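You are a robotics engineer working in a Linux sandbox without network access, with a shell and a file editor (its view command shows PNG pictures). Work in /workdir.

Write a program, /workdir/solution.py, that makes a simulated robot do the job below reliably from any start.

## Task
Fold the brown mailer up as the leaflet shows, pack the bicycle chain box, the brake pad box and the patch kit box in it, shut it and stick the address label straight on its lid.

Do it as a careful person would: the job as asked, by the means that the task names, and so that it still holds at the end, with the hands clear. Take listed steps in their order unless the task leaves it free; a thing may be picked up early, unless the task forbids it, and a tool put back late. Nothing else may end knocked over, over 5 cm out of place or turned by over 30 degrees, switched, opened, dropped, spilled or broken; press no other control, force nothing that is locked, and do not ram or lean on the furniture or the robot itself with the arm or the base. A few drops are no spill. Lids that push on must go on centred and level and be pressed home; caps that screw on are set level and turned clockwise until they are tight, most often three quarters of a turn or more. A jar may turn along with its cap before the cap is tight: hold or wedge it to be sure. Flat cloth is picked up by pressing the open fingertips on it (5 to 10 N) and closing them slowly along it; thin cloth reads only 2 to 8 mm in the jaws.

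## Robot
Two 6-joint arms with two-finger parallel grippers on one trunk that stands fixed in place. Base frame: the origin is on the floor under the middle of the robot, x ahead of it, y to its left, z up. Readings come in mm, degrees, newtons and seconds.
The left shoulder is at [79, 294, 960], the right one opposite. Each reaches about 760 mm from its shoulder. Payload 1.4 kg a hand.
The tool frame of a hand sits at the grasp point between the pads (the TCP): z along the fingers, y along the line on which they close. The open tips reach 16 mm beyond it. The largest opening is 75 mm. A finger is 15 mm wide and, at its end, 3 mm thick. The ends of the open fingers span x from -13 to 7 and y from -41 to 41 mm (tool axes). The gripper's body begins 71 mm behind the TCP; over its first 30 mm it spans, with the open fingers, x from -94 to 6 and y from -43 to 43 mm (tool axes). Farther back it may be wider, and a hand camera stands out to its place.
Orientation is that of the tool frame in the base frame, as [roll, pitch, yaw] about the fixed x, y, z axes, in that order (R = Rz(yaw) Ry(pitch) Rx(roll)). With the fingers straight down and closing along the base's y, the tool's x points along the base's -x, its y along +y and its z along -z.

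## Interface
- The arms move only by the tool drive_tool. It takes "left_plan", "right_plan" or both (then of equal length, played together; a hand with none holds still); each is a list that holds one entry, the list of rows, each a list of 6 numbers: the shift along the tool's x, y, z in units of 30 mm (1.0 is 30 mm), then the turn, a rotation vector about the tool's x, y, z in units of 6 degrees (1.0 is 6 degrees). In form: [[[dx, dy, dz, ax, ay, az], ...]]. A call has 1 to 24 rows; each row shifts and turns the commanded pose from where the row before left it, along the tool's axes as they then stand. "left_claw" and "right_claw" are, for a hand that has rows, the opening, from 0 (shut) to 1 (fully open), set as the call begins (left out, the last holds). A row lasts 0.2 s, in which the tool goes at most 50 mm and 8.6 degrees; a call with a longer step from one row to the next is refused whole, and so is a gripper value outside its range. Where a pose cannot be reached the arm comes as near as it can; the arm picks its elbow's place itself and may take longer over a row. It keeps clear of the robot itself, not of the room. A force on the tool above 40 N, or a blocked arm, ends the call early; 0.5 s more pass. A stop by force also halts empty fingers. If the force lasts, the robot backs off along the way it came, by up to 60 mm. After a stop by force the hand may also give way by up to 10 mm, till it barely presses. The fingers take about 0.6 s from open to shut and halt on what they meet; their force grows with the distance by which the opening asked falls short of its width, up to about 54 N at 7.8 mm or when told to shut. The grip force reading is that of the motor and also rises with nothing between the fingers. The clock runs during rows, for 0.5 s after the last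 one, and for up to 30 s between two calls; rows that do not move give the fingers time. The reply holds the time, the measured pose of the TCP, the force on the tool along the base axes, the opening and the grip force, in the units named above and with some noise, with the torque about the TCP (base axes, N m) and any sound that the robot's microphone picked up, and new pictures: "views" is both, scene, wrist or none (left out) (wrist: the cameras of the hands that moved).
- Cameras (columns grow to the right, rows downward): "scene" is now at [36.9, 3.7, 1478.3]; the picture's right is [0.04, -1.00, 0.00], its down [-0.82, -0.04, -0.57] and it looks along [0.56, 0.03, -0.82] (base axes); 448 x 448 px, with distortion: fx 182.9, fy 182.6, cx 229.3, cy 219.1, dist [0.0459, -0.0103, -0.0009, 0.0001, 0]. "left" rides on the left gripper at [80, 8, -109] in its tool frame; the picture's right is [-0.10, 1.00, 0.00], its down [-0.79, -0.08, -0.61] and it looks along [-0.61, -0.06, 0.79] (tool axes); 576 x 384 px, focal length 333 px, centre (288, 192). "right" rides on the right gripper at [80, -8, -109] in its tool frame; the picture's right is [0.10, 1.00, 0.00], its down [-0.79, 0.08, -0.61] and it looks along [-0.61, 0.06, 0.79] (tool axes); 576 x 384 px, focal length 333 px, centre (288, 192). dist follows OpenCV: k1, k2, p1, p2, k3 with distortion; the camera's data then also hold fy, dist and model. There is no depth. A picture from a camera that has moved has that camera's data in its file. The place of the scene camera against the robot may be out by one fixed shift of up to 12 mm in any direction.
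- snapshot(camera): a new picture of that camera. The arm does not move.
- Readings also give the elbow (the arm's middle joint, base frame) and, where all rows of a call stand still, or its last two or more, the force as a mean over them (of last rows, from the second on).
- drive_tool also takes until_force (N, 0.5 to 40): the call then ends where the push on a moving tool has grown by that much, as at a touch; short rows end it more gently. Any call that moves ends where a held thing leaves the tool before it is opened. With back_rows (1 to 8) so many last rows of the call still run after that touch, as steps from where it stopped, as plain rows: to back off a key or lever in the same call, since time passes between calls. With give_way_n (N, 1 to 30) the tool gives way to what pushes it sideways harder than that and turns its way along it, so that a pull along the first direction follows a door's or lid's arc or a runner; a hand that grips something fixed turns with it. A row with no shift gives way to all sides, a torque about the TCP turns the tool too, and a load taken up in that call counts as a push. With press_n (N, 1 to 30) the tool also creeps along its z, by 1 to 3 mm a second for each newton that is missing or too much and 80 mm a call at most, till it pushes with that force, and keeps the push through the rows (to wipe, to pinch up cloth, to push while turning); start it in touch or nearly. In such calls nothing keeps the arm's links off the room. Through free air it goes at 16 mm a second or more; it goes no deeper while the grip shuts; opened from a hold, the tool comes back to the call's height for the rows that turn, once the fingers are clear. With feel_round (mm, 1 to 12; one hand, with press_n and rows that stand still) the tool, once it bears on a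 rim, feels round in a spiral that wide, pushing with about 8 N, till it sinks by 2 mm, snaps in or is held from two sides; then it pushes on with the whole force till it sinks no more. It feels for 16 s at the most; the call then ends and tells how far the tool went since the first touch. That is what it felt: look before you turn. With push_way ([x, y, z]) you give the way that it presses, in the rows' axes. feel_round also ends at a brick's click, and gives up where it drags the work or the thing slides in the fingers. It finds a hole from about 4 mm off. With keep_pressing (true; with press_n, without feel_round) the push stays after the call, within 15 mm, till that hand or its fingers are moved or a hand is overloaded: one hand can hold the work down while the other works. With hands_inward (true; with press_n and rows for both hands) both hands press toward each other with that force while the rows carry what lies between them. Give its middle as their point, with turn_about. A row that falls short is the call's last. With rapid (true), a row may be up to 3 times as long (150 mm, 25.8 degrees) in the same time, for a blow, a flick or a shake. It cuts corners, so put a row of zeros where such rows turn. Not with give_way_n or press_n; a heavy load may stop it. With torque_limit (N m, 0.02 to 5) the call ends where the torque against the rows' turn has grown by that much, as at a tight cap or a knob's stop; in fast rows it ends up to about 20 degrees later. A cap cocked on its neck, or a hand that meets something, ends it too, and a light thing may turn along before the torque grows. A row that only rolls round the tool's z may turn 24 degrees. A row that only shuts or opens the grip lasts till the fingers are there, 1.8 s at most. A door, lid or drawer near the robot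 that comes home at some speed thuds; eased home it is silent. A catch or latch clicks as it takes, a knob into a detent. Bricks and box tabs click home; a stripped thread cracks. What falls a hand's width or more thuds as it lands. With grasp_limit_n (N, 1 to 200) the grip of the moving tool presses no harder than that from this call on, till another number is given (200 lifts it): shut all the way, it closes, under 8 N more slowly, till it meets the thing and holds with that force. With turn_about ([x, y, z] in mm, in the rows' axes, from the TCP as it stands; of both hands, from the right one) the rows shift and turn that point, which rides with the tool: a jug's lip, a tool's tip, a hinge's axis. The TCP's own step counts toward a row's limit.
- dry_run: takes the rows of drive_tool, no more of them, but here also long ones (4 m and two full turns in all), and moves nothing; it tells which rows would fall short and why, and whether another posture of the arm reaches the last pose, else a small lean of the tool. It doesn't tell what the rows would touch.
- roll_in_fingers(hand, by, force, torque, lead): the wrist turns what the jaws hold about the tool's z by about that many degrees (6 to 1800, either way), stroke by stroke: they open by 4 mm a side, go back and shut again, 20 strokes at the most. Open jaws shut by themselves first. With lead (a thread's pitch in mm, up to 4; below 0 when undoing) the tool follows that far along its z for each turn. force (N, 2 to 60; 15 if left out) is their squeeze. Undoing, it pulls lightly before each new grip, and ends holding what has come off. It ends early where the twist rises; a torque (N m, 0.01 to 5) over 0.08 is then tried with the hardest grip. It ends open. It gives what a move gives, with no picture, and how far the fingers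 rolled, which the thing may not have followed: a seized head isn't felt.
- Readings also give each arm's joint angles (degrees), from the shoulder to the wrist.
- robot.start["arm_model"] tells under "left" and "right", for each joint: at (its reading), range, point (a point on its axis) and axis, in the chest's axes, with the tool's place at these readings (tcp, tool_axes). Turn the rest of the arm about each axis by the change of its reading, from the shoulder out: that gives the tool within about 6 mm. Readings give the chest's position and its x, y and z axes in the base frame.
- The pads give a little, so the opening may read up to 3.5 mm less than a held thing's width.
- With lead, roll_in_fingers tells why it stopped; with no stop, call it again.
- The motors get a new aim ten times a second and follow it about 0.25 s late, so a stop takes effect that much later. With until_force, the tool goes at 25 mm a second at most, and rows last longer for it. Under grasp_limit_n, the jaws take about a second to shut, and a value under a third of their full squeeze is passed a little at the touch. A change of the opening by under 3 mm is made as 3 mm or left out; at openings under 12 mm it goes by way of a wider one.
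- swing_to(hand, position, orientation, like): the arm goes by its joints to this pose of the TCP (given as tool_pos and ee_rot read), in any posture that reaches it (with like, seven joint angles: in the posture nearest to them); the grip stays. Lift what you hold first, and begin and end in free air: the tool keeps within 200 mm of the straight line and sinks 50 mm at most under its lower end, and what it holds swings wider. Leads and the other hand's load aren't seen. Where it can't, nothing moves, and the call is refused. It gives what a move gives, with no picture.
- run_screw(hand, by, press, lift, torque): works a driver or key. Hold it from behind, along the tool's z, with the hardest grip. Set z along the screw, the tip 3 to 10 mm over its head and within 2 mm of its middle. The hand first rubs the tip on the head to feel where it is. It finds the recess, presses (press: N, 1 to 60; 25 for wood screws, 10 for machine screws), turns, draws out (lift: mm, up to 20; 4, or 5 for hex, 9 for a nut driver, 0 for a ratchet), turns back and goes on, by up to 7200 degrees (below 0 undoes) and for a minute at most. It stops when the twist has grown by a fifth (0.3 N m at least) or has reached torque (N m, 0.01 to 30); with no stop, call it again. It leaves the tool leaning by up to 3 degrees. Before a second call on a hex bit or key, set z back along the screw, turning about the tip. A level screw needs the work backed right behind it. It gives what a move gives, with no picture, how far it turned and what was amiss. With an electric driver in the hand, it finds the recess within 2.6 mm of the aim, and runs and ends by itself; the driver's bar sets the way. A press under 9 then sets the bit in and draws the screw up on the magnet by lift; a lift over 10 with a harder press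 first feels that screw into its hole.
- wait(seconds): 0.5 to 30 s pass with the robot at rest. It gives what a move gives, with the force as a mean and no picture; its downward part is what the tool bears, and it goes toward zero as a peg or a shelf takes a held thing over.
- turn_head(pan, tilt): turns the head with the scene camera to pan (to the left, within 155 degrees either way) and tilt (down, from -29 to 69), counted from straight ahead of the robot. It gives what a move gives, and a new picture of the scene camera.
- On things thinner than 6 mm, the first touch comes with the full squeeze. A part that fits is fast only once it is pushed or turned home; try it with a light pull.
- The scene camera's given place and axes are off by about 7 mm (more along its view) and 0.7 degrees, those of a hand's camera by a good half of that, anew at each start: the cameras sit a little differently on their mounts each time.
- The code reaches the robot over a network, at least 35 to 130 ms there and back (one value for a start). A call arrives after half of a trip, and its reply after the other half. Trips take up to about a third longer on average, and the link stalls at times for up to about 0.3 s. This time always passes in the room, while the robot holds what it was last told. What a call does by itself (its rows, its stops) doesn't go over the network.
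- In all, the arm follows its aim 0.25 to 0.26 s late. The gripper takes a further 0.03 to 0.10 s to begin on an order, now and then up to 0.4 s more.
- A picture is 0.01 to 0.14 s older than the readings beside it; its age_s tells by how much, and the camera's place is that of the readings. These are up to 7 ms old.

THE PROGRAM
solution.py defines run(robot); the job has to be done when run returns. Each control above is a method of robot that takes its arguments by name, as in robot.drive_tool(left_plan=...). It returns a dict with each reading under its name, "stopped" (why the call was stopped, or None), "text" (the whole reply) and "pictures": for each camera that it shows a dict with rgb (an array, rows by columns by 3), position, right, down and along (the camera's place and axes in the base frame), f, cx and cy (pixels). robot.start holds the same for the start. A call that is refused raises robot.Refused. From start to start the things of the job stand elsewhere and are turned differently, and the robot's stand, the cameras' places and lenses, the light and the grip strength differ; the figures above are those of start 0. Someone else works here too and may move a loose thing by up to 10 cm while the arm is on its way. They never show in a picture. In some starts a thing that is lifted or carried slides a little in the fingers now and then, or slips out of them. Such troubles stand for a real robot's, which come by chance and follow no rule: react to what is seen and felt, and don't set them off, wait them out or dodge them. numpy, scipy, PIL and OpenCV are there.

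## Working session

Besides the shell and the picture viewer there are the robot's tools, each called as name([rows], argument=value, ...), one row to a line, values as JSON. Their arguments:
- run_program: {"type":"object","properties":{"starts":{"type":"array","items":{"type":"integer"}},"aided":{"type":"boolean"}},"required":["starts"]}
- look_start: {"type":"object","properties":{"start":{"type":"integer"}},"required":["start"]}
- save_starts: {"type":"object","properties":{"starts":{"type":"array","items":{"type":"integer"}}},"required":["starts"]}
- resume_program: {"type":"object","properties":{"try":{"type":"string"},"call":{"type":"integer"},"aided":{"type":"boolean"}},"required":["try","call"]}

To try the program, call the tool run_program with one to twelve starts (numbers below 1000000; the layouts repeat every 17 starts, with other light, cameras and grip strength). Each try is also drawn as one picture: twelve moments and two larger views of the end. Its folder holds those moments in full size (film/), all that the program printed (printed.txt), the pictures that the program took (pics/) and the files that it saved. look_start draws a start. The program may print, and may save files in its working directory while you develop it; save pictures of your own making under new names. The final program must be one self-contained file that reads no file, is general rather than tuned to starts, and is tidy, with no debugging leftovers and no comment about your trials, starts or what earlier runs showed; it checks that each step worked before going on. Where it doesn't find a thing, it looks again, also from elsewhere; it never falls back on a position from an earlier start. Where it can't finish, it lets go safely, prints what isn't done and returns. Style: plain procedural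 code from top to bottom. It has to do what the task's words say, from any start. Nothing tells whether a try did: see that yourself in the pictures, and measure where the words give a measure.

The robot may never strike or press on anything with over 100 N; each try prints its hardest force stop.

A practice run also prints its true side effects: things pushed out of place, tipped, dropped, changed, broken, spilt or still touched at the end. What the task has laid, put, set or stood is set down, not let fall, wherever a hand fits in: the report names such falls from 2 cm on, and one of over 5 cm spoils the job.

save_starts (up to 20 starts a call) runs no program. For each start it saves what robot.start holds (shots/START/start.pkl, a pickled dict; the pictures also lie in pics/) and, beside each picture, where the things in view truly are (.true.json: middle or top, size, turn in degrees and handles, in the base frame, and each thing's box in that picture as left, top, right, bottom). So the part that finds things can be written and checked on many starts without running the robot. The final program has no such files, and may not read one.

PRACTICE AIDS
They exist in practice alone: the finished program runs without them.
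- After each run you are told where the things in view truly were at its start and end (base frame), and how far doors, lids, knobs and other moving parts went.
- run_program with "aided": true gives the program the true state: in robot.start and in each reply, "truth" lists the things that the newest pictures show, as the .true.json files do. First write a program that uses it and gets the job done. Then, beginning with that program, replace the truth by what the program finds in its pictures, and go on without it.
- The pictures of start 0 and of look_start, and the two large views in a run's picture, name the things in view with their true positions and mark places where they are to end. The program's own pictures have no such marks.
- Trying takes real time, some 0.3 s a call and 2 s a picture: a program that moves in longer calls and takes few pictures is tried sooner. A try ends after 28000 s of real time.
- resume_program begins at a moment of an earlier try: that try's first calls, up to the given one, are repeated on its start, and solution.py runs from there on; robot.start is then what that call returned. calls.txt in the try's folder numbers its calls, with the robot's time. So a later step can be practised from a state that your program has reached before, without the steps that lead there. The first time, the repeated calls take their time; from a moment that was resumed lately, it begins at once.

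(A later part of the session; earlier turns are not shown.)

run_program(starts=[402,405,406,408,409,410,411,413,414,415,416,418], aided=true)

```text
start 402: the program ran to its end; ended at 1514 s after 959 calls; force stops 0; side effects: none; picture: runs/103_start402/film.png
truly, at the start (base frame, mm): brown mailer middle [390.0, 61.0, 751.0], turned -80.0 degrees; bicycle chain box middle [605.0, 243.0, 760.0], turned 168.0 degrees; brown mailer inside top [394.0, 62.0, 753.0], turned -80.0 degrees; brake pad box middle [434.0, 372.0, 759.0], turned 129.0 degrees; patch kit box middle [333.0, -180.0, 760.0], turned 99.0 degrees; address label middle [600.0, -177.0, 826.0], turned -57.0 degrees; brown mailer left front ear middle [298.0, 153.0, 751.0], turned to -0.0 degrees (shut 90.0, open 0.0); brown mailer right front ear middle [335.0, -56.0, 751.0], turned to -0.0 degrees (shut 90.0, open 0.0); brown mailer left outer wall middle [370.0, 176.0, 751.0], turned to -0.0 degrees (shut 90.0, open 0.0); brown mailer left wall top middle [364.0, 206.0, 751.0], turned to -0.0 degrees (shut 90.0, open 0.0); brown mailer left inner wall middle [359.0, 235.0, 751.0], turned to -0.0 degrees (shut 90.0, open 0.0); brown mailer front wall middle [315.0, 48.0, 751.0], turned to 0.0 degrees (shut 90.0, open 0.0); brown mailer right outer wall middle [411.0, -53.0, 751.0], turned to -0.0 degrees (shut 90.0, open 0.0); brown mailer left back ear middle [445.0, 179.0, 751.0], turned to 0.0 degrees (shut 90.0, open 0.0); brown mailer right wall top middle [416.0, -83.0, 751.0], turned to -0.0 degrees (shut 90.0, open 0.0); brown mailer right inner wall middle [422.0, -113.0, 751.0], turned to -0.0 degrees (shut 90.0, open 0.0)
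truly, at the end (base frame, mm): address label middle [415.0, 35.0, 806.0], turned -100.0 degrees; brown mailer left front ear middle [399.0, 149.0, 778.0], turned to 89.4 degrees (shut 90.0, open 0.0); brown mailer left wall top middle [427.0, 145.0, 806.0], turned to 94.0 degrees (shut 90.0, open 0.0); brown mailer left outer wall middle [427.0, 148.0, 779.0], turned to 89.5 degrees (shut 90.0, open 0.0); brown mailer left inner wall middle [426.0, 141.0, 779.0], turned to 85.2 degrees (shut 90.0, open 0.0); brown mailer left lid wing middle [426.0, 135.0, 784.0], turned to 93.2 degrees (shut 90.0, open 0.0); brown mailer front wall middle [365.0, 68.0, 779.0], turned to 89.1 degrees (shut 90.0, open 0.0); brown mailer tuck flap middle [368.0, 67.0, 778.0], turned to 88.0 degrees (shut 90.0, open 0.0); brown mailer lid middle [414.0, 60.0, 804.0], turned to 91.5 degrees (shut 90.0, open 0.0); brown mailer right wall top middle [400.0, -24.0, 807.0], turned to 85.9 degrees (shut 90.0, open 0.0); brown mailer right outer wall middle [400.0, -27.0, 779.0], turned to 89.5 degrees (shut 90.0, open 0.0); brown mailer right inner wall middle [401.0, -20.0, 780.0], turned to 93.3 degrees (shut 90.0, open 0.0); brown mailer back wall middle [461.0, 53.0, 779.0], turned to 91.3 degrees (shut 90.0, open 0.0)
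truly, parts that move: brown mailer left front ear turns from 90 (shut) to 0 (open) degrees: -0 at the start, -33.5 to 138.4 on the way, 89.4 at the end; brown mailer right front ear turns from 90 (shut) to 0 (open) degrees: -0 at the start, -33.5 to 137.1 on the way, 89.4 at the end; brown mailer left outer wall turns from 90 (shut) to 0 (open) degrees: -0 at the start, -0 to 90.5 on the way, 89.5 at the end; brown mailer left wall top turns from 90 (shut) to 0 (open) degrees: -0 at the start, -0 to 99 on the way, 94 at the end; brown mailer left inner wall turns from 90 (shut) to 0 (open) degrees: -0 at the start, -0 to 107.8 on the way, 85.2 at the end; brown mailer front wall turns from 90 (shut) to 0 (open) degrees: 0 at the start, 0 to 149.9 on the way, 89.1 at the end; brown mailer right outer wall turns from 90 (shut) to 0 (open) degrees: -0 at the start, -0 to 90.4 on the way, 89.5 at the end; brown mailer left back ear turns from 90 (shut) to 0 (open) degrees: 0 at the start, -18.4 to 141.6 on the way, 89.4 at the end
The mailer is packed, shut and labelled.

start 405: the program ran to its end; ended at 1651 s after 1007 calls; force stops 0; side effects: none; picture: runs/103_start405/film.png
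truly, at the start (base frame, mm): brown mailer middle [391.0, 9.0, 751.0], turned -75.0 degrees; bicycle chain box middle [347.0, 275.0, 760.0], turned 164.0 degrees; brown mailer inside top [395.0, 10.0, 753.0], turned -75.0 degrees; brake pad box middle [479.0, 351.0, 759.0], turned 74.0 degrees; patch kit box middle [298.0, -409.0, 760.0], turned -71.0 degrees; address label middle [509.0, -216.0, 826.0], turned -91.0 degrees; brown mailer left inner wall middle [346.0, 180.0, 751.0], turned to -0.0 degrees (shut 90.0, open 0.0); brown mailer left wall top middle [353.0, 151.0, 751.0], turned to -0.0 degrees (shut 90.0, open 0.0); brown mailer left outer wall middle [361.0, 121.0, 751.0], turned to -0.0 degrees (shut 90.0, open 0.0); brown mailer left back ear middle [436.0, 131.0, 751.0], turned to 0.0 degrees (shut 90.0, open 0.0); brown mailer left front ear middle [291.0, 92.0, 751.0], turned to -0.0 degrees (shut 90.0, open 0.0); brown mailer left lid wing middle [513.0, 141.0, 751.0], turned to 0.0 degrees (shut 90.0, open 0.0); brown mailer back wall middle [465.0, 28.0, 751.0], turned to -0.0 degrees (shut 90.0, open 0.0); brown mailer front wall middle [317.0, -11.0, 751.0], turned to 0.0 degrees (shut 90.0, open 0.0); brown mailer lid middle [537.0, 48.0, 751.0], turned to -0.0 degrees (shut 90.0, open 0.0); brown mailer tuck flap middle [606.0, 66.0, 751.0], turned to -0.0 degrees (shut 90.0, open 0.0)
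truly, at the end (base frame, mm): address label middle [408.0, 38.0, 806.0], turned -94.0 degrees; brown mailer left wall top middle [410.0, 147.0, 806.0], turned to 93.4 degrees (shut 90.0, open 0.0); brown mailer left outer wall middle [410.0, 151.0, 779.0], turned to 89.5 degrees (shut 90.0, open 0.0); brown mailer left inner wall middle [410.0, 143.0, 779.0], turned to 85.8 degrees (shut 90.0, open 0.0); brown mailer left lid wing middle [410.0, 138.0, 784.0], turned to 94.0 degrees (shut 90.0, open 0.0); brown mailer front wall middle [355.0, 65.0, 779.0], turned to 89.1 degrees (shut 90.0, open 0.0); brown mailer tuck flap middle [358.0, 65.0, 778.0], turned to 88.0 degrees (shut 90.0, open 0.0); brown mailer lid middle [405.0, 62.0, 804.0], turned to 91.5 degrees (shut 90.0, open 0.0); brown mailer right wall top middle [399.0, -23.0, 807.0], turned to 84.4 degrees (shut 90.0, open 0.0); brown mailer right outer wall middle [399.0, -26.0, 779.0], turned to 89.5 degrees (shut 90.0, open 0.0); brown mailer right inner wall middle [400.0, -19.0, 780.0], turned to 94.9 degrees (shut 90.0, open 0.0); brown mailer back wall middle [453.0, 59.0, 779.0], turned to 91.3 degrees (shut 90.0, open 0.0); label feeder middle [562.0, -216.0, 787.0], turned -91.0 degrees; shaker hood middle [461.0, 640.0, 1065.0], turned to -0.0 degrees (shut 0.0, open 100.0); shaker carriage middle [490.0, 640.0, 971.0], slid to 0.0 (shut -12.0, open 12.0)
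truly, parts that move: brown mailer left inner wall turns from 90 (shut) to 0 (open) degrees: -0 at the start, -0 to 108.8 on the way, 85.8 at the end; brown mailer left wall top turns from 90 (shut) to 0 (open) degrees: -0 at the start, -0 to 99.4 on the way, 93.4 at the end; brown mailer left outer wall turns from 90 (shut) to 0 (open) degrees: -0 at the start, -0 to 90.5 on the way, 89.5 at the end; brown mailer left back ear turns from 90 (shut) to 0 (open) degrees: 0 at the start, -17.5 to 142.8 on the way, 89.4 at the end; brown mailer left front ear turns from 90 (shut) to 0 (open) degrees: -0 at the start, -25.1 to 135.5 on the way, 89.4 at the end; brown mailer left lid wing turns from 90 (shut) to 0 (open) degrees: 0 at the start, -5.5 to 166.3 on the way, 94 at the end; brown mailer back wall turns from 90 (shut) to 0 (open) degrees: -0 at the start, -0 to 143.5 on the way, 91.3 at the end; brown mailer front wall turns from 90 (shut) to 0 (open) degrees: 0 at the start, -2.2 to 147.2 on the way, 89.1 at the end
Trouble while packing the bicycle chain box: the bicycle chain box is not where it was seen
The mailer is packed, shut and labelled.

start 406: the program ran to its end; ended at 1266 s after 781 calls; force stops 0; side effects: none; picture: runs/103_start406/film.png
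truly, at the start (base frame, mm): brown mailer middle [424.0, 14.0, 751.0], turned -76.0 degrees; bicycle chain box middle [395.0, 282.0, 760.0], turned -135.0 degrees; brown mailer inside top [428.0, 15.0, 753.0], turned -76.0 degrees; brake pad box middle [511.0, 257.0, 759.0], turned -126.0 degrees; patch kit box middle [389.0, -343.0, 760.0], turned 155.0 degrees; address label middle [590.0, -299.0, 826.0], turned -68.0 degrees; brown mailer left front ear middle [325.0, 99.0, 751.0], turned to -0.0 degrees (shut 90.0, open 0.0); brown mailer right front ear middle [377.0, -107.0, 751.0], turned to -0.0 degrees (shut 90.0, open 0.0); brown mailer left outer wall middle [396.0, 127.0, 751.0], turned to -0.0 degrees (shut 90.0, open 0.0); brown mailer left wall top middle [388.0, 157.0, 751.0], turned to -0.0 degrees (shut 90.0, open 0.0); brown mailer left inner wall middle [381.0, 186.0, 751.0], turned to -0.0 degrees (shut 90.0, open 0.0); brown mailer front wall middle [350.0, -5.0, 751.0], turned to 0.0 degrees (shut 90.0, open 0.0); brown mailer right outer wall middle [453.0, -98.0, 751.0], turned to -0.0 degrees (shut 90.0, open 0.0); brown mailer right wall top middle [460.0, -128.0, 751.0], turned to -0.0 degrees (shut 90.0, open 0.0); brown mailer left back ear middle [471.0, 135.0, 751.0], turned to 0.0 degrees (shut 90.0, open 0.0); brown mailer right inner wall middle [467.0, -157.0, 751.0], turned to -0.0 degrees (shut 90.0, open 0.0)
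truly, at the end (base frame, mm): brown mailer middle [403.0, 36.0, 751.0], turned -91.0 degrees; bicycle chain box middle [413.0, 30.0, 763.0], turned 92.0 degrees; brown mailer inside top [407.0, 36.0, 753.0], turned -91.0 degrees; brake pad box middle [410.0, 57.0, 782.0], turned 0.0 degrees; patch kit box middle [412.0, 9.0, 783.0], turned -180.0 degrees; address label middle [590.0, -299.0, 826.0], turned -68.0 degrees; brown mailer left inner wall middle [405.0, 153.0, 798.0], turned to 61.3 degrees (shut 90.0, open 0.0); brown mailer left wall top middle [405.0, 174.0, 779.0], turned to 57.8 degrees (shut 90.0, open 0.0); brown mailer left front ear middle [377.0, 124.0, 777.0], turned to 82.4 degrees (shut 90.0, open 0.0); brown mailer left lid wing middle [455.0, 132.0, 854.0], turned to -0.4 degrees (shut 90.0, open 0.0); brown mailer left outer wall middle [405.0, 149.0, 764.0], turned to 26.2 degrees (shut 90.0, open 0.0); brown mailer left back ear middle [433.0, 124.0, 778.0], turned to 81.9 degrees (shut 90.0, open 0.0); brown mailer right wall top middle [402.0, -49.0, 807.0], turned to 85.3 degrees (shut 90.0, open 0.0); brown mailer right lid wing middle [452.0, -61.0, 854.0], turned to 0.1 degrees (shut 90.0, open 0.0); brown mailer front wall middle [354.0, 37.0, 779.0], turned to 90.2 degrees (shut 90.0, open 0.0); brown mailer tuck flap middle [455.0, 35.0, 925.0], turned to -0.0 degrees (shut 90.0, open 0.0)
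truly, parts that move: brown mailer left front ear turns from 90 (shut) to 0 (open) degrees: -0 at the start, -30.7 to 138 on the way, 82.4 at the end; brown mailer right front ear turns from 90 (shut) to 0 (open) degrees: -0 at the start, -30.7 to 135.7 on the way, 89.4 at the end; brown mailer left outer wall turns from 90 (shut) to 0 (open) degrees: -0 at the start, -0 to 90.5 on the way, 26.2 at the end; brown mailer left wall top turns from 90 (shut) to 0 (open) degrees: -0 at the start, -0 to 99.4 on the way, 57.8 at the end; brown mailer left inner wall turns from 90 (shut) to 0 (open) degrees: -0 at the start, -0 to 108.6 on the way, 61.3 at the end; brown mailer front wall turns from 90 (shut) to 0 (open) degrees: 0 at the start, -1.2 to 149.3 on the way, 90.2 at the end; brown mailer right outer wall turns from 90 (shut) to 0 (open) degrees: -0 at the start, -0 to 90.9 on the way, 89.5 at the end; brown mailer right wall top turns from 90 (shut) to 0 (open) degrees: -0 at the start, -0 to 99.1 on the way, 85.3 at the end
Trouble while moving the bicycle chain box aside: the bicycle chain box is not where it was seen
Trouble while folding the right wing: the side wall is not between the fingers
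Trouble while folding the right wing: the side wall is not between the fingers
Trouble while folding the right wing: the side wall is not between the fingers
Trouble while folding the right wing: the side wall is not between the fingers
Stopping: folding the right wing did not succeed
Not done: the lid is not shut; the label is not stuck on

start 408: the program ran to its end; ended at 1604 s after 1010 calls; force stops 0; side effects: none; picture: runs/103_start408/film.png
truly, at the start (base frame, mm): brown mailer middle [489.0, -9.0, 751.0], turned -64.0 degrees; bicycle chain box middle [526.0, 278.0, 760.0], turned 155.0 degrees; brown mailer inside top [493.0, -7.0, 753.0], turned -64.0 degrees; brake pad box middle [481.0, 412.0, 759.0], turned -81.0 degrees; patch kit box middle [412.0, -264.0, 760.0], turned -2.0 degrees; address label middle [525.0, -269.0, 826.0], turned -106.0 degrees; brown mailer front wall middle [421.0, -42.0, 751.0], turned to 0.0 degrees (shut 90.0, open 0.0); brown mailer right front ear middle [468.0, -137.0, 751.0], turned to -0.0 degrees (shut 90.0, open 0.0); brown mailer left front ear middle [375.0, 54.0, 751.0], turned to -0.0 degrees (shut 90.0, open 0.0); brown mailer left inner wall middle [412.0, 150.0, 751.0], turned to -0.0 degrees (shut 90.0, open 0.0); brown mailer left wall top middle [425.0, 123.0, 751.0], turned to -0.0 degrees (shut 90.0, open 0.0); brown mailer left outer wall middle [438.0, 96.0, 751.0], turned to -0.0 degrees (shut 90.0, open 0.0); brown mailer right outer wall middle [540.0, -113.0, 751.0], turned to -0.0 degrees (shut 90.0, open 0.0); brown mailer left back ear middle [510.0, 120.0, 751.0], turned to 0.0 degrees (shut 90.0, open 0.0); brown mailer right wall top middle [554.0, -141.0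, 751.0], turned to -0.0 degrees (shut 90.0, open 0.0); brown mailer right inner wall middle [567.0, -168.0, 751.0], turned to -0.0 degrees (shut 90.0, open 0.0)
truly, at the end (base frame, mm): address label middle [401.0, 56.0, 806.0], turned -94.0 degrees; brown mailer left front ear middle [377.0, 161.0, 778.0], turned to 89.4 degrees (shut 90.0, open 0.0); brown mailer left wall top middle [406.0, 159.0, 806.0], turned to 93.5 degrees (shut 90.0, open 0.0); brown mailer left outer wall middle [406.0, 163.0, 779.0], turned to 89.5 degrees (shut 90.0, open 0.0); brown mailer left inner wall middle [405.0, 156.0, 779.0], turned to 85.7 degrees (shut 90.0, open 0.0); brown mailer left lid wing middle [406.0, 150.0, 784.0], turned to 92.8 degrees (shut 90.0, open 0.0); brown mailer front wall middle [351.0, 77.0, 779.0], turned to 89.1 degrees (shut 90.0, open 0.0); brown mailer tuck flap middle [354.0, 77.0, 778.0], turned to 88.0 degrees (shut 90.0, open 0.0); brown mailer lid middle [401.0, 74.0, 804.0], turned to 91.5 degrees (shut 90.0, open 0.0); brown mailer back wall middle [449.0, 71.0, 779.0], turned to 91.3 degrees (shut 90.0, open 0.0); brown mailer right wall top middle [395.0, -11.0, 807.0], turned to 85.8 degrees (shut 90.0, open 0.0); brown mailer right outer wall middle [395.0, -14.0, 779.0], turned to 89.5 degrees (shut 90.0, open 0.0); brown mailer right inner wall middle [395.0, -7.0, 780.0], turned to 93.5 degrees (shut 90.0, open 0.0); label feeder middle [575.0, -286.0, 787.0], turned -103.0 degrees
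truly, parts that move: brown mailer front wall turns from 90 (shut) to 0 (open) degrees: 0 at the start, -2 to 149.4 on the way, 89.1 at the end; brown mailer right front ear turns from 90 (shut) to 0 (open) degrees: -0 at the start, -31.5 to 136.2 on the way, 89.4 at the end; brown mailer left front ear turns from 90 (shut) to 0 (open) degrees: -0 at the start, -31.5 to 139.1 on the way, 89.4 at the end; brown mailer left inner wall turns from 90 (shut) to 0 (open) degrees: -0 at the start, -0 to 103 on the way, 85.7 at the end; brown mailer left wall top turns from 90 (shut) to 0 (open) degrees: -0 at the start, -0 to 99.4 on the way, 93.5 at the end; brown mailer left outer wall turns from 90 (shut) to 0 (open) degrees: -0 at the start, -0 to 90.5 on the way, 89.5 at the end; brown mailer right outer wall turns from 90 (shut) to 0 (open) degrees: -0 at the start, -0 to 90.8 on the way, 89.5 at the end; brown mailer left back ear turns from 90 (shut) to 0 (open) degrees: 0 at the start, -17.3 to 143.6 on the way, 89.8 at the end
Trouble while packing the patch kit box: the arm was stopped: stopped in row 7 (right hand): the held thing left the tool; the commanded pose is now the measured one
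The mailer is packed, shut and labelled.

start 409: the program ran to its end; ended at 1960 s after 1292 calls; force stops 0; side effects: none; picture: runs/103_start409/film.png
truly, at the start (base frame, mm): brown mailer middle [370.0, -9.0, 751.0], turned -98.0 degrees; bicycle chain box middle [367.0, 281.0, 760.0], turned -141.0 degrees; brown mailer inside top [374.0, -10.0, 753.0], turned -98.0 degrees; brake pad box middle [512.0, 241.0, 759.0], turned -166.0 degrees; patch kit box middle [328.0, -309.0, 760.0], turned 170.0 degrees; address label middle [419.0, -367.0, 826.0], turned -91.0 degrees; brown mailer right wall top middle [349.0, -155.0, 751.0], turned to -0.0 degrees (shut 90.0, open 0.0); brown mailer right front ear middle [281.0, -104.0, 751.0], turned to -0.0 degrees (shut 90.0, open 0.0); brown mailer right outer wall middle [353.0, -124.0, 751.0], turned to -0.0 degrees (shut 90.0, open 0.0); brown mailer left front ear middle [311.0, 106.0, 751.0], turned to -0.0 degrees (shut 90.0, open 0.0); brown mailer right inner wall middle [345.0, -185.0, 751.0], turned to -0.0 degrees (shut 90.0, open 0.0); brown mailer front wall middle [294.0, 1.0, 751.0], turned to 0.0 degrees (shut 90.0, open 0.0); brown mailer right back ear middle [429.0, -125.0, 751.0], turned to 0.0 degrees (shut 90.0, open 0.0); brown mailer left outer wall middle [386.0, 105.0, 751.0], turned to -0.0 degrees (shut 90.0, open 0.0); brown mailer left wall top middle [391.0, 136.0, 751.0], turned to -0.0 degrees (shut 90.0, open 0.0); brown mailer left inner wall middle [395.0, 166.0, 751.0], turned to -0.0 degrees (shut 90.0, open 0.0)
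truly, at the end (base frame, mm): address label middle [425.0, 34.0, 806.0], turned -87.0 degrees; brown mailer left wall top middle [419.0, 141.0, 806.0], turned to 94.0 degrees (shut 90.0, open 0.0); brown mailer left outer wall middle [419.0, 144.0, 779.0], turned to 89.5 degrees (shut 90.0, open 0.0); brown mailer left inner wall middle [419.0, 137.0, 779.0], turned to 85.2 degrees (shut 90.0, open 0.0); label feeder middle [472.0, -369.0, 787.0], turned -91.0 degrees; brown mailer front wall middle [374.0, 53.0, 779.0], turned to 89.1 degrees (shut 90.0, open 0.0); brown mailer tuck flap middle [377.0, 53.0, 778.0], turned to 88.3 degrees (shut 90.0, open 0.0); brown mailer lid middle [424.0, 56.0, 804.0], turned to 91.3 degrees (shut 90.0, open 0.0); brown mailer right wall top middle [429.0, -29.0, 806.0], turned to 93.9 degrees (shut 90.0, open 0.0); brown mailer right outer wall middle [429.0, -32.0, 779.0], turned to 89.5 degrees (shut 90.0, open 0.0); brown mailer right inner wall middle [429.0, -25.0, 779.0], turned to 85.3 degrees (shut 90.0, open 0.0); brown mailer back wall middle [472.0, 59.0, 779.0], turned to 91.3 degrees (shut 90.0, open 0.0); shaker hood middle [461.0, 640.0, 1065.0], turned to -0.0 degrees (shut 0.0, open 100.0); shaker carriage middle [490.0, 640.0, 971.0], slid to 0.0 (shut -12.0, open 12.0)
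truly, parts that move: brown mailer right wall top turns from 90 (shut) to 0 (open) degrees: -0 at the start, -0 to 99.1 on the way, 93.9 at the end; brown mailer right front ear turns from 90 (shut) to 0 (open) degrees: -0 at the start, -27.8 to 140.1 on the way, 89.4 at the end; brown mailer right outer wall turns from 90 (shut) to 0 (open) degrees: -0 at the start, -0 to 90.8 on the way, 89.5 at the end; brown mailer left front ear turns from 90 (shut) to 0 (open) degrees: -0 at the start, -27.8 to 138.4 on the way, 89.4 at the end; brown mailer right inner wall turns from 90 (shut) to 0 (open) degrees: -0 at the start, -0 to 105.5 on the way, 85.3 at the end; brown mailer front wall turns from 90 (shut) to 0 (open) degrees: 0 at the start, 0 to 148.5 on the way, 89.1 at the end; brown mailer right back ear turns from 90 (shut) to 0 (open) degrees: 0 at the start, -1.2 to 146.3 on the way, 89.4 at the end; brown mailer left outer wall turns from 90 (shut) to 0 (open) degrees: -0 at the start, -0 to 90.5 on the way, 89.5 at the end
Trouble while moving the bicycle chain box aside: the bicycle chain box is not where it was seen
The mailer is packed, shut and labelled.

start 410: the program ran to its end; ended at 2171 s after 1445 calls; force stops 0; side effects: none; picture: runs/103_start410/film.png
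truly, at the start (base frame, mm): brown mailer middle [465.0, -18.0, 751.0], turned -94.0 degrees; bicycle chain box middle [426.0, 272.0, 760.0], turned 103.0 degrees; brown mailer inside top [469.0, -19.0, 753.0], turned -94.0 degrees; brake pad box middle [596.0, 279.0, 759.0], turned 172.0 degrees; patch kit box middle [453.0, -437.0, 760.0], turned 0.0 degrees; address label middle [599.0, -314.0, 826.0], turned -80.0 degrees; brown mailer right front ear middle [382.0, -118.0, 751.0], turned to -0.0 degrees (shut 90.0, open 0.0); brown mailer right inner wall middle [452.0, -195.0, 751.0], turned to -0.0 degrees (shut 90.0, open 0.0); brown mailer right wall top middle [454.0, -165.0, 751.0], turned to -0.0 degrees (shut 90.0, open 0.0); brown mailer right outer wall middle [456.0, -134.0, 751.0], turned to -0.0 degrees (shut 90.0, open 0.0); brown mailer front wall middle [389.0, -13.0, 751.0], turned to 0.0 degrees (shut 90.0, open 0.0); brown mailer left front ear middle [398.0, 93.0, 751.0], turned to -0.0 degrees (shut 90.0, open 0.0); brown mailer right back ear middle [532.0, -130.0, 751.0], turned to 0.0 degrees (shut 90.0, open 0.0); brown mailer left outer wall middle [474.0, 97.0, 751.0], turned to -0.0 degrees (shut 90.0, open 0.0); brown mailer left wall top middle [476.0, 128.0, 751.0], turned to -0.0 degrees (shut 90.0, open 0.0); brown mailer back wall middle [542.0, -24.0, 751.0], turned to -0.0 degrees (shut 90.0, open 0.0)
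truly, at the end (base frame, mm): patch kit box middle [401.0, 44.0, 781.0], turned 1.0 degrees; address label middle [417.0, 56.0, 815.0], turned -89.0 degrees; brown mailer left wall top middle [408.0, 163.0, 806.0], turned to 94.2 degrees (shut 90.0, open 0.0); brown mailer left outer wall middle [408.0, 166.0, 779.0], turned to 89.5 degrees (shut 90.0, open 0.0); brown mailer tuck flap middle [365.0, 76.0, 796.0], turned to 95.3 degrees (shut 90.0, open 0.0); brown mailer front wall middle [360.0, 76.0, 779.0], turned to 89.3 degrees (shut 90.0, open 0.0); brown mailer lid middle [413.0, 77.0, 813.0], turned to 82.7 degrees (shut 90.0, open 0.0); brown mailer back wall middle [459.0, 78.0, 779.0], turned to 89.1 degrees (shut 90.0, open 0.0); brown mailer right wall top middle [412.0, -8.0, 807.0], turned to 85.5 degrees (shut 90.0, open 0.0); brown mailer right outer wall middle [412.0, -11.0, 779.0], turned to 89.5 degrees (shut 90.0, open 0.0); brown mailer right lid wing middle [411.0, 3.0, 794.0], turned to 96.9 degrees (shut 90.0, open 0.0); label feeder middle [652.0, -303.0, 787.0], turned -82.0 degrees
truly, parts that move: brown mailer right front ear turns from 90 (shut) to 0 (open) degrees: -0 at the start, -22.4 to 137.2 on the way, 89.4 at the end; brown mailer right inner wall turns from 90 (shut) to 0 (open) degrees: -0 at the start, -0.1 to 108.3 on the way, 93.7 at the end; brown mailer right wall top turns from 90 (shut) to 0 (open) degrees: -0 at the start, -0 to 98.5 on the way, 85.5 at the end; brown mailer right outer wall turns from 90 (shut) to 0 (open) degrees: -0 at the start, -0 to 90.5 on the way, 89.5 at the end; brown mailer front wall turns from 90 (shut) to 0 (open) degrees: 0 at the start, -1 to 146.2 on the way, 89.3 at the end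; brown mailer left front ear turns from 90 (shut) to 0 (open) degrees: -0 at the start, -22.4 to 137.4 on the way, 89.4 at the end; brown mailer right back ear turns from 90 (shut) to 0 (open) degrees: 0 at the start, -4.4 to 142.3 on the way, 89.4 at the end; brown mailer left outer wall turns from 90 (shut) to 0 (open) degrees: -0 at the start, -0 to 90.5 on the way, 89.5 at the end
Stopping: shutting the lid did not succeed
Not done: the lid is not shut; the label is not stuck on

start 411: the program ran to its end; ended at 1542 s after 981 calls; force stops 0; side effects: none; picture: runs/103_start411/film.png
truly, at the start (base frame, mm): brown mailer middle [450.0, 140.0, 751.0], turned -102.0 degrees; bicycle chain box middle [445.0, 431.0, 760.0], turned 139.0 degrees; brown mailer inside top [454.0, 139.0, 753.0], turned -102.0 degrees; brake pad box middle [559.0, 384.0, 759.0], turned -171.0 degrees; patch kit box middle [432.0, -236.0, 760.0], turned 15.0 degrees; address label middle [669.0, -158.0, 826.0], turned -82.0 degrees; brown mailer left front ear middle [399.0, 260.0, 751.0], turned to -0.0 degrees (shut 90.0, open 0.0); brown mailer left inner wall middle [487.0, 313.0, 751.0], turned to -0.0 degrees (shut 90.0, open 0.0); brown mailer left wall top middle [481.0, 284.0, 751.0], turned to -0.0 degrees (shut 90.0, open 0.0); brown mailer left outer wall middle [474.0, 254.0, 751.0], turned to -0.0 degrees (shut 90.0, open 0.0); brown mailer front wall middle [376.0, 156.0, 751.0], turned to 0.0 degrees (shut 90.0, open 0.0); brown mailer right inner wall middle [413.0, -33.0, 751.0], turned to -0.0 degrees (shut 90.0, open 0.0)
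truly, at the end (base frame, mm): address label middle [408.0, 51.0, 806.0], turned -93.0 degrees; brown mailer left wall top middle [408.0, 159.0, 806.0], turned to 94.0 degrees (shut 90.0, open 0.0); brown mailer left outer wall middle [408.0, 163.0, 779.0], turned to 89.5 degrees (shut 90.0, open 0.0); brown mailer left inner wall middle [408.0, 156.0, 779.0], turned to 85.2 degrees (shut 90.0, open 0.0); brown mailer left lid wing middle [409.0, 150.0, 784.0], turned to 92.8 degrees (shut 90.0, open 0.0); brown mailer front wall middle [356.0, 76.0, 779.0], turned to 89.1 degrees (shut 90.0, open 0.0); brown mailer tuck flap middle [359.0, 76.0, 778.0], turned to 88.0 degrees (shut 90.0, open 0.0); brown mailer lid middle [406.0, 74.0, 804.0], turned to 91.5 degrees (shut 90.0, open 0.0); brown mailer back wall middle [454.0, 72.0, 779.0], turned to 91.3 degrees (shut 90.0, open 0.0); brown mailer right wall top middle [402.0, -11.0, 807.0], turned to 84.9 degrees (shut 90.0, open 0.0); brown mailer right outer wall middle [402.0, -14.0, 779.0], turned to 89.5 degrees (shut 90.0, open 0.0); brown mailer right inner wall middle [402.0, -7.0, 780.0], turned to 94.3 degrees (shut 90.0, open 0.0)
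truly, parts that move: brown mailer left front ear turns from 90 (shut) to 0 (open) degrees: -0 at the start, -32.2 to 138.3 on the way, 89.4 at the end; brown mailer left inner wall turns from 90 (shut) to 0 (open) degrees: -0 at the start, -0 to 104.9 on the way, 85.2 at the end; brown mailer left wall top turns from 90 (shut) to 0 (open) degrees: -0 at the start, -0 to 99 on the way, 94 at the end; brown mailer left outer wall turns from 90 (shut) to 0 (open) degrees: -0 at the start, -0 to 90.4 on the way, 89.5 at the end; brown mailer front wall turns from 90 (shut) to 0 (open) degrees: 0 at the start, -0.3 to 149.7 on the way, 89.1 at the end; brown mailer right inner wall turns from 90 (shut) to 0 (open) degrees: -0 at the start, -0.1 to 106 on the way, 94.3 at the end; brown mailer right front ear turns from 90 (shut) to 0 (open) degrees: -0 at the start, -32.2 to 136.5 on the way, 89.4 at the end; brown mailer left back ear turns from 90 (shut) to 0 (open) degrees: 0 at the start, -15.4 to 143.3 on the way, 89.4 at the end
The mailer is packed, shut and labelled.

start 413: the program ran to its end; ended at 1522 s after 931 calls; force stops 0; side effects: none; picture: runs/103_start413/film.png
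truly, at the start (base frame, mm): brown mailer middle [442.0, 130.0, 751.0], turned -99.0 degrees; bicycle chain box middle [641.0, 286.0, 760.0], turned 112.0 degrees; brown mailer inside top [446.0, 129.0, 753.0], turned -99.0 degrees; brake pad box middle [359.0, 370.0, 759.0], turned -67.0 degrees; patch kit box middle [485.0, -286.0, 760.0], turned -64.0 degrees; address label middle [558.0, -169.0, 826.0], turned -76.0 degrees; brown mailer left front ear middle [384.0, 246.0, 751.0], turned to -0.0 degrees (shut 90.0, open 0.0); brown mailer front wall middle [367.0, 141.0, 751.0], turned to 0.0 degrees (shut 90.0, open 0.0); brown mailer left outer wall middle [460.0, 244.0, 751.0], turned to -0.0 degrees (shut 90.0, open 0.0); brown mailer left wall top middle [465.0, 275.0, 751.0], turned to -0.0 degrees (shut 90.0, open 0.0); brown mailer left inner wall middle [469.0, 304.0, 751.0], turned to -0.0 degrees (shut 90.0, open 0.0); brown mailer right front ear middle [352.0, 36.0, 751.0], turned to -0.0 degrees (shut 90.0, open 0.0); brown mailer left back ear middle [533.0, 223.0, 751.0], turned to 0.0 degrees (shut 90.0, open 0.0); brown mailer back wall middle [518.0, 118.0, 751.0], turned to -0.0 degrees (shut 90.0, open 0.0); brown mailer right outer wall middle [424.0, 15.0, 751.0], turned to -0.0 degrees (shut 90.0, open 0.0); brown mailer right wall top middle [420.0, -16.0, 751.0], turned to -0.0 degrees (shut 90.0, open 0.0)
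truly, at the end (base frame, mm): address label middle [418.0, 48.0, 806.0], turned -89.0 degrees; brown mailer left wall top middle [416.0, 154.0, 806.0], turned to 93.6 degrees (shut 90.0, open 0.0); brown mailer left outer wall middle [416.0, 158.0, 779.0], turned to 89.5 degrees (shut 90.0, open 0.0); brown mailer left inner wall middle [416.0, 151.0, 779.0], turned to 85.6 degrees (shut 90.0, open 0.0); brown mailer front wall middle [367.0, 69.0, 779.0], turned to 89.1 degrees (shut 90.0, open 0.0); brown mailer tuck flap middle [370.0, 69.0, 778.0], turned to 88.0 degrees (shut 90.0, open 0.0); brown mailer lid middle [417.0, 69.0, 804.0], turned to 91.5 degrees (shut 90.0, open 0.0); brown mailer back wall middle [465.0, 70.0, 779.0], turned to 91.3 degrees (shut 90.0, open 0.0); brown mailer right wall top middle [417.0, -16.0, 807.0], turned to 85.5 degrees (shut 90.0, open 0.0); brown mailer right outer wall middle [417.0, -19.0, 779.0], turned to 89.5 degrees (shut 90.0, open 0.0); brown mailer right inner wall middle [417.0, -12.0, 780.0], turned to 93.7 degrees (shut 90.0, open 0.0); label feeder middle [609.0, -156.0, 787.0], turned -76.0 degrees
truly, parts that move: brown mailer left front ear turns from 90 (shut) to 0 (open) degrees: -0 at the start, -31.1 to 138.7 on the way, 89.4 at the end; brown mailer front wall turns from 90 (shut) to 0 (open) degrees: 0 at the start, -0.1 to 149.5 on the way, 89.1 at the end; brown mailer left outer wall turns from 90 (shut) to 0 (open) degrees: -0 at the start, -0 to 90.4 on the way, 89.5 at the end; brown mailer left wall top turns from 90 (shut) to 0 (open) degrees: -0 at the start, -0 to 99.3 on the way, 93.6 at the end; brown mailer left inner wall turns from 90 (shut) to 0 (open) degrees: -0 at the start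, -0 to 102.9 on the way, 85.6 at the end; brown mailer right front ear turns from 90 (shut) to 0 (open) degrees: -0 at the start, -31.1 to 136.1 on the way, 89.4 at the end; brown mailer left back ear turns from 90 (shut) to 0 (open) degrees: 0 at the start, -17.5 to 141.7 on the way, 89.4 at the end; brown mailer back wall turns from 90 (shut) to 0 (open) degrees: -0 at the start, -0 to 142.7 on the way, 91.3 at the end
The mailer is packed, shut and labelled.

start 414: the program ran to its end; ended at 2079 s after 1254 calls; force stops 0; side effects: none; picture: runs/103_start414/film.png
truly, at the start (base frame, mm): brown mailer middle [541.0, 146.0, 751.0], turned 138.0 degrees; bicycle chain box middle [530.0, 422.0, 760.0], turned -112.0 degrees; brown mailer inside top [538.0, 143.0, 753.0], turned 138.0 degrees; brake pad box middle [626.0, 315.0, 759.0], turned -103.0 degrees; patch kit box middle [444.0, -169.0, 760.0], turned -140.0 degrees; address label middle [648.0, -226.0, 826.0], turned -87.0 degrees; brown mailer right inner wall middle [409.0, 263.0, 751.0], turned to -0.0 degrees (shut 90.0, open 0.0); brown mailer right wall top middle [431.0, 243.0, 751.0], turned to -0.0 degrees (shut 90.0, open 0.0); brown mailer right back ear middle [412.0, 160.0, 751.0], turned to 0.0 degrees (shut 90.0, open 0.0); brown mailer right outer wall middle [454.0, 223.0, 751.0], turned to -0.0 degrees (shut 90.0, open 0.0); brown mailer right lid wing middle [367.0, 97.0, 751.0], turned to 0.0 degrees (shut 90.0, open 0.0); brown mailer right front ear middle [511.0, 272.0, 751.0], turned to -0.0 degrees (shut 90.0, open 0.0); brown mailer back wall middle [490.0, 89.0, 751.0], turned to -0.0 degrees (shut 90.0, open 0.0); brown mailer lid middle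 [440.0, 33.0, 751.0], turned to -0.0 degrees (shut 90.0, open 0.0); brown mailer tuck flap middle [393.0, -20.0, 751.0], turned to -0.0 degrees (shut 90.0, open 0.0); brown mailer front wall middle [591.0, 203.0, 751.0], turned to 0.0 degrees (shut 90.0, open 0.0)
truly, at the end (base frame, mm): address label middle [400.0, 57.0, 806.0], turned -96.0 degrees; brown mailer left front ear middle [382.0, 168.0, 778.0], turned to 89.4 degrees (shut 90.0, open 0.0); brown mailer left wall top middle [410.0, 165.0, 806.0], turned to 94.1 degrees (shut 90.0, open 0.0); brown mailer left outer wall middle [410.0, 168.0, 779.0], turned to 89.5 degrees (shut 90.0, open 0.0); brown mailer left lid wing middle [410.0, 156.0, 784.0], turned to 93.2 degrees (shut 90.0, open 0.0); brown mailer left inner wall middle [409.0, 161.0, 779.0], turned to 85.1 degrees (shut 90.0, open 0.0); brown mailer front wall middle [352.0, 86.0, 779.0], turned to 89.1 degrees (shut 90.0, open 0.0); brown mailer tuck flap middle [355.0, 85.0, 778.0], turned to 88.0 degrees (shut 90.0, open 0.0); brown mailer lid middle [401.0, 80.0, 804.0], turned to 91.5 degrees (shut 90.0, open 0.0); brown mailer back wall middle [449.0, 75.0, 779.0], turned to 91.3 degrees (shut 90.0, open 0.0); brown mailer right wall top middle [392.0, -4.0, 807.0], turned to 81.4 degrees (shut 90.0, open 0.0); brown mailer right outer wall middle [392.0, -8.0, 779.0], turned to 89.5 degrees (shut 90.0, open 0.0); brown mailer right inner wall middle [393.0, -1.0, 781.0], turned to 97.7 degrees (shut 90.0, open 0.0)
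truly, parts that move: brown mailer right inner wall turns from 90 (shut) to 0 (open) degrees: -0 at the start, -0.1 to 112.5 on the way, 97.7 at the end; brown mailer right wall top turns from 90 (shut) to 0 (open) degrees: -0 at the start, -0 to 86 on the way, 81.4 at the end; brown mailer right back ear turns from 90 (shut) to 0 (open) degrees: 0 at the start, -4 to 139.8 on the way, 89.4 at the end; brown mailer right outer wall turns from 90 (shut) to 0 (open) degrees: -0 at the start, -0.3 to 90.5 on the way, 89.5 at the end; brown mailer right lid wing turns from 90 (shut) to 0 (open) degrees: 0 at the start, 0 to 166 on the way, 95 at the end; brown mailer right front ear turns from 90 (shut) to 0 (open) degrees: -0 at the start, -29 to 136.6 on the way, 89.4 at the end; brown mailer back wall turns from 90 (shut) to 0 (open) degrees: -0 at the start, -0 to 142.5 on the way, 91.3 at the end; brown mailer lid turns from 90 (shut) to 0 (open) degrees: -0 at the start, -3.3 to 91.5 on the way, 91.5 at the end
Trouble while raising the front and back walls: the arm was stopped: stopped in row 24 (right hand): the arm was blocked (hand on something outside); the commanded pose is now the measured one
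Trouble while folding the left side wall: the fingers are caught on top of the side wall
Trouble while packing the bicycle chain box: the bicycle chain box is not between the fingers
The mailer is packed, shut and labelled.

start 415: the program ran to its end; ended at 1728 s after 1051 calls; force stops 0; side effects: none; picture: runs/103_start415/film.png
truly, at the start (base frame, mm): brown mailer middle [444.0, -48.0, 751.0], turned -53.0 degrees; bicycle chain box middle [360.0, 280.0, 760.0], turned -56.0 degrees; brown mailer inside top [447.0, -46.0, 753.0], turned -53.0 degrees; brake pad box middle [469.0, 208.0, 759.0], turned -97.0 degrees; patch kit box middle [326.0, -269.0, 760.0], turned -115.0 degrees; address label middle [441.0, -313.0, 826.0], turned -92.0 degrees; brown mailer left inner wall middle [338.0, 93.0, 751.0], turned to -0.0 degrees (shut 90.0, open 0.0); brown mailer left wall top middle [356.0, 69.0, 751.0], turned to -0.0 degrees (shut 90.0, open 0.0); brown mailer front wall middle [383.0, -94.0, 751.0], turned to 0.0 degrees (shut 90.0, open 0.0); brown mailer left outer wall middle [375.0, 45.0, 751.0], turned to -0.0 degrees (shut 90.0, open 0.0); brown mailer left front ear middle [320.0, -8.0, 751.0], turned to -0.0 degrees (shut 90.0, open 0.0); brown mailer left back ear middle [441.0, 82.0, 751.0], turned to 0.0 degrees (shut 90.0, open 0.0); brown mailer right front ear middle [447.0, -178.0, 751.0], turned to -0.0 degrees (shut 90.0, open 0.0); brown mailer left lid wing middle [508.0, 120.0, 751.0], turned to 0.0 degrees (shut 90.0, open 0.0); brown mailer right outer wall middle [513.0, -141.0, 751.0], turned to -0.0 degrees (shut 90.0, open 0.0); brown mailer right wall top middle [532.0, -166.0, 751.0], turned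 to -0.0 degrees (shut 90.0, open 0.0)
truly, at the end (base frame, mm): address label middle [386.0, 51.0, 806.0], turned -95.0 degrees; brown mailer left front ear middle [370.0, 162.0, 778.0], turned to 89.4 degrees (shut 90.0, open 0.0); brown mailer left wall top middle [398.0, 159.0, 806.0], turned to 93.8 degrees (shut 90.0, open 0.0); brown mailer left outer wall middle [398.0, 162.0, 779.0], turned to 89.5 degrees (shut 90.0, open 0.0); brown mailer left inner wall middle [398.0, 155.0, 779.0], turned to 85.5 degrees (shut 90.0, open 0.0); brown mailer left lid wing middle [398.0, 149.0, 784.0], turned to 94.8 degrees (shut 90.0, open 0.0); brown mailer front wall middle [340.0, 79.0, 779.0], turned to 89.1 degrees (shut 90.0, open 0.0); brown mailer tuck flap middle [343.0, 79.0, 778.0], turned to 88.0 degrees (shut 90.0, open 0.0); label feeder middle [484.0, -316.0, 787.0], turned -89.0 degrees; brown mailer lid middle [390.0, 74.0, 804.0], turned to 91.5 degrees (shut 90.0, open 0.0); brown mailer right wall top middle [381.0, -11.0, 807.0], turned to 87.6 degrees (shut 90.0, open 0.0); brown mailer back wall middle [437.0, 69.0, 779.0], turned to 91.3 degrees (shut 90.0, open 0.0); brown mailer right outer wall middle [380.0, -14.0, 779.0], turned to 89.5 degrees (shut 90.0, open 0.0); brown mailer right inner wall middle [381.0, -7.0, 780.0], turned to 91.6 degrees (shut 90.0, open 0.0); shaker hood middle [461.0, 640.0, 1065.0], turned to -0.0 degrees (shut 0.0, open 100.0); shaker carriage middle [490.0, 640.0, 971.0], slid to 0.0 (shut -12.0, open 12.0)
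truly, parts that move: brown mailer left inner wall turns from 90 (shut) to 0 (open) degrees: -0 at the start, -0 to 100.8 on the way, 85.5 at the end; brown mailer left wall top turns from 90 (shut) to 0 (open) degrees: -0 at the start, -0 to 99.5 on the way, 93.8 at the end; brown mailer front wall turns from 90 (shut) to 0 (open) degrees: 0 at the start, -1.1 to 146.6 on the way, 89.1 at the end; brown mailer left outer wall turns from 90 (shut) to 0 (open) degrees: -0 at the start, -0 to 90.4 on the way, 89.5 at the end; brown mailer left front ear turns from 90 (shut) to 0 (open) degrees: -0 at the start, -23.4 to 136.4 on the way, 89.4 at the end; brown mailer left back ear turns from 90 (shut) to 0 (open) degrees: 0 at the start, -18.6 to 142.4 on the way, 89.4 at the end; brown mailer right front ear turns from 90 (shut) to 0 (open) degrees: -0 at the start, -23.4 to 141.3 on the way, 89.4 at the end; brown mailer left lid wing turns from 90 (shut) to 0 (open) degrees: 0 at the start, -5.5 to 168 on the way, 94.8 at the end
The mailer is packed, shut and labelled.

start 416: the program ran to its end; ended at 1538 s after 965 calls; force stops 0; side effects: none; picture: runs/103_start416/film.png
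truly, at the start (base frame, mm): brown mailer middle [466.0, 161.0, 751.0], turned -124.0 degrees; bicycle chain box middle [405.0, 350.0, 760.0], turned 107.0 degrees; brown mailer inside top [469.0, 158.0, 753.0], turned -124.0 degrees; brake pad box middle [566.0, 394.0, 759.0], turned 160.0 degrees; patch kit box middle [435.0, -244.0, 760.0], turned 12.0 degrees; address label middle [553.0, -142.0, 826.0], turned -93.0 degrees; brown mailer front wall middle [403.0, 203.0, 751.0], turned to 0.0 degrees (shut 90.0, open 0.0); brown mailer left front ear middle [463.0, 291.0, 751.0], turned to -0.0 degrees (shut 90.0, open 0.0); brown mailer right inner wall middle [367.0, 14.0, 751.0], turned to -0.0 degrees (shut 90.0, open 0.0); brown mailer right front ear middle [344.0, 115.0, 751.0], turned to -0.0 degrees (shut 90.0, open 0.0); brown mailer right wall top middle [384.0, 39.0, 751.0], turned to -0.0 degrees (shut 90.0, open 0.0); brown mailer left outer wall middle [531.0, 257.0, 751.0], turned to -0.0 degrees (shut 90.0, open 0.0); brown mailer right outer wall middle [401.0, 65.0, 751.0], turned to -0.0 degrees (shut 90.0, open 0.0); brown mailer left wall top middle [548.0, 282.0, 751.0], turned to -0.0 degrees (shut 90.0, open 0.0); brown mailer left inner wall middle [565.0, 307.0, 751.0], turned to -0.0 degrees (shut 90.0, open 0.0); brown mailer right back ear middle [469.0, 31.0, 751.0], turned to 0.0 degrees (shut 90.0, open 0.0)
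truly, at the end (base frame, mm): address label middle [401.0, 53.0, 806.0], turned -94.0 degrees; brown mailer left front ear middle [378.0, 159.0, 778.0], turned to 89.4 degrees (shut 90.0, open 0.0); brown mailer left wall top middle [406.0, 157.0, 806.0], turned to 94.0 degrees (shut 90.0, open 0.0); brown mailer left outer wall middle [406.0, 160.0, 779.0], turned to 89.5 degrees (shut 90.0, open 0.0); brown mailer left lid wing middle [407.0, 148.0, 784.0], turned to 92.3 degrees (shut 90.0, open 0.0); brown mailer left inner wall middle [406.0, 153.0, 779.0], turned to 85.3 degrees (shut 90.0, open 0.0); brown mailer front wall middle [351.0, 75.0, 779.0], turned to 89.1 degrees (shut 90.0, open 0.0); brown mailer tuck flap middle [354.0, 75.0, 778.0], turned to 88.0 degrees (shut 90.0, open 0.0); brown mailer lid middle [400.0, 72.0, 804.0], turned to 91.5 degrees (shut 90.0, open 0.0); brown mailer right wall top middle [394.0, -13.0, 807.0], turned to 85.0 degrees (shut 90.0, open 0.0); brown mailer back wall middle [448.0, 68.0, 779.0], turned to 91.3 degrees (shut 90.0, open 0.0); brown mailer right outer wall middle [394.0, -16.0, 779.0], turned to 89.5 degrees (shut 90.0, open 0.0); brown mailer right inner wall middle [394.0, -9.0, 780.0], turned to 94.3 degrees (shut 90.0, open 0.0); label feeder middle [606.0, -146.0, 787.0], turned -93.0 degrees
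truly, parts that move: brown mailer front wall turns from 90 (shut) to 0 (open) degrees: 0 at the start, -1.3 to 148.7 on the way, 89.1 at the end; brown mailer left front ear turns from 90 (shut) to 0 (open) degrees: -0 at the start, -28.2 to 140.3 on the way, 89.4 at the end; brown mailer right inner wall turns from 90 (shut) to 0 (open) degrees: -0 at the start, -0.1 to 109.2 on the way, 94.3 at the end; brown mailer right front ear turns from 90 (shut) to 0 (open) degrees: -0 at the start, -28.2 to 136.8 on the way, 89.4 at the end; brown mailer right wall top turns from 90 (shut) to 0 (open) degrees: -0 at the start, -0 to 99.1 on the way, 85 at the end; brown mailer left outer wall turns from 90 (shut) to 0 (open) degrees: -0 at the start, -0 to 90.4 on the way, 89.5 at the end; brown mailer right outer wall turns from 90 (shut) to 0 (open) degrees: -0 at the start, -0 to 90.7 on the way, 89.5 at the end; brown mailer left wall top turns from 90 (shut) to 0 (open) degrees: -0 at the start, -0 to 98.8 on the way, 94 at the end
The mailer is packed, shut and labelled.

start 418: the program ran to its end; ended at 2197 s after 1328 calls; force stops 0; side effects: none; picture: runs/103_start418/film.png
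truly, at the start (base frame, mm): brown mailer middle [461.0, 36.0, 751.0], turned -112.0 degrees; bicycle chain box middle [598.0, 227.0, 760.0], turned -74.0 degrees; brown mailer inside top [465.0, 34.0, 753.0], turned -112.0 degrees; brake pad box middle [435.0, 343.0, 759.0], turned 155.0 degrees; patch kit box middle [403.0, -285.0, 760.0], turned 75.0 degrees; address label middle [525.0, -355.0, 826.0], turned -92.0 degrees; brown mailer right inner wall middle [395.0, -128.0, 751.0], turned to -0.0 degrees (shut 90.0, open 0.0); brown mailer right wall top middle [406.0, -100.0, 751.0], turned to -0.0 degrees (shut 90.0, open 0.0); brown mailer right front ear middle [352.0, -34.0, 751.0], turned to -0.0 degrees (shut 90.0, open 0.0); brown mailer right outer wall middle [418.0, -71.0, 751.0], turned to -0.0 degrees (shut 90.0, open 0.0); brown mailer right back ear middle [491.0, -91.0, 751.0], turned to 0.0 degrees (shut 90.0, open 0.0); brown mailer front wall middle [391.0, 65.0, 751.0], turned to 0.0 degrees (shut 90.0, open 0.0); brown mailer left front ear middle [432.0, 163.0, 751.0], turned to -0.0 degrees (shut 90.0, open 0.0); brown mailer right lid wing middle [565.0, -111.0, 751.0], turned to 0.0 degrees (shut 90.0, open 0.0); brown mailer back wall middle [532.0, 7.0, 751.0], turned to -0.0 degrees (shut 90.0, open 0.0); brown mailer left outer wall middle [505.0, 143.0, 751.0], turned to -0.0 degrees (shut 90.0, open 0.0)
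truly, at the end (base frame, mm): address label middle [419.0, 36.0, 806.0], turned -89.0 degrees; brown mailer left wall top middle [421.0, 139.0, 806.0], turned to 93.8 degrees (shut 90.0, open 0.0); brown mailer left outer wall middle [421.0, 142.0, 779.0], turned to 89.5 degrees (shut 90.0, open 0.0); brown mailer left inner wall middle [421.0, 135.0, 779.0], turned to 85.4 degrees (shut 90.0, open 0.0); brown mailer left lid wing middle [422.0, 130.0, 784.0], turned to 93.4 degrees (shut 90.0, open 0.0); brown mailer front wall middle [370.0, 54.0, 779.0], turned to 89.1 degrees (shut 90.0, open 0.0); brown mailer tuck flap middle [373.0, 54.0, 778.0], turned to 88.0 degrees (shut 90.0, open 0.0); brown mailer lid middle [420.0, 54.0, 804.0], turned to 91.5 degrees (shut 90.0, open 0.0); brown mailer right wall top middle [419.0, -31.0, 807.0], turned to 83.2 degrees (shut 90.0, open 0.0); brown mailer right outer wall middle [419.0, -35.0, 779.0], turned to 89.5 degrees (shut 90.0, open 0.0); brown mailer right inner wall middle [419.0, -28.0, 781.0], turned to 96.0 degrees (shut 90.0, open 0.0); brown mailer back wall middle [468.0, 53.0, 779.0], turned to 91.3 degrees (shut 90.0, open 0.0); label feeder middle [578.0, -357.0, 787.0], turned -91.0 degrees
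truly, parts that move: brown mailer right inner wall turns from 90 (shut) to 0 (open) degrees: -0 at the start, -0.1 to 113.4 on the way, 96 at the end; brown mailer right wall top turns from 90 (shut) to 0 (open) degrees: -0 at the start, -0 to 85 on the way, 83.2 at the end; brown mailer right front ear turns from 90 (shut) to 0 (open) degrees: -0 at the start, -27.8 to 136.8 on the way, 89.4 at the end; brown mailer right outer wall turns from 90 (shut) to 0 (open) degrees: -0 at the start, -0 to 90.8 on the way, 89.5 at the end; brown mailer right back ear turns from 90 (shut) to 0 (open) degrees: 0 at the start, -1.1 to 149.5 on the way, 89.4 at the end; brown mailer front wall turns from 90 (shut) to 0 (open) degrees: 0 at the start, -7.6 to 148.5 on the way, 89.1 at the end; brown mailer left front ear turns from 90 (shut) to 0 (open) degrees: -0 at the start, -27.8 to 136.8 on the way, 89.4 at the end; brown mailer right lid wing turns from 90 (shut) to 0 (open) degrees: 0 at the start, 0 to 164.1 on the way, 92.7 at the end
The mailer is packed, shut and labelled.
```

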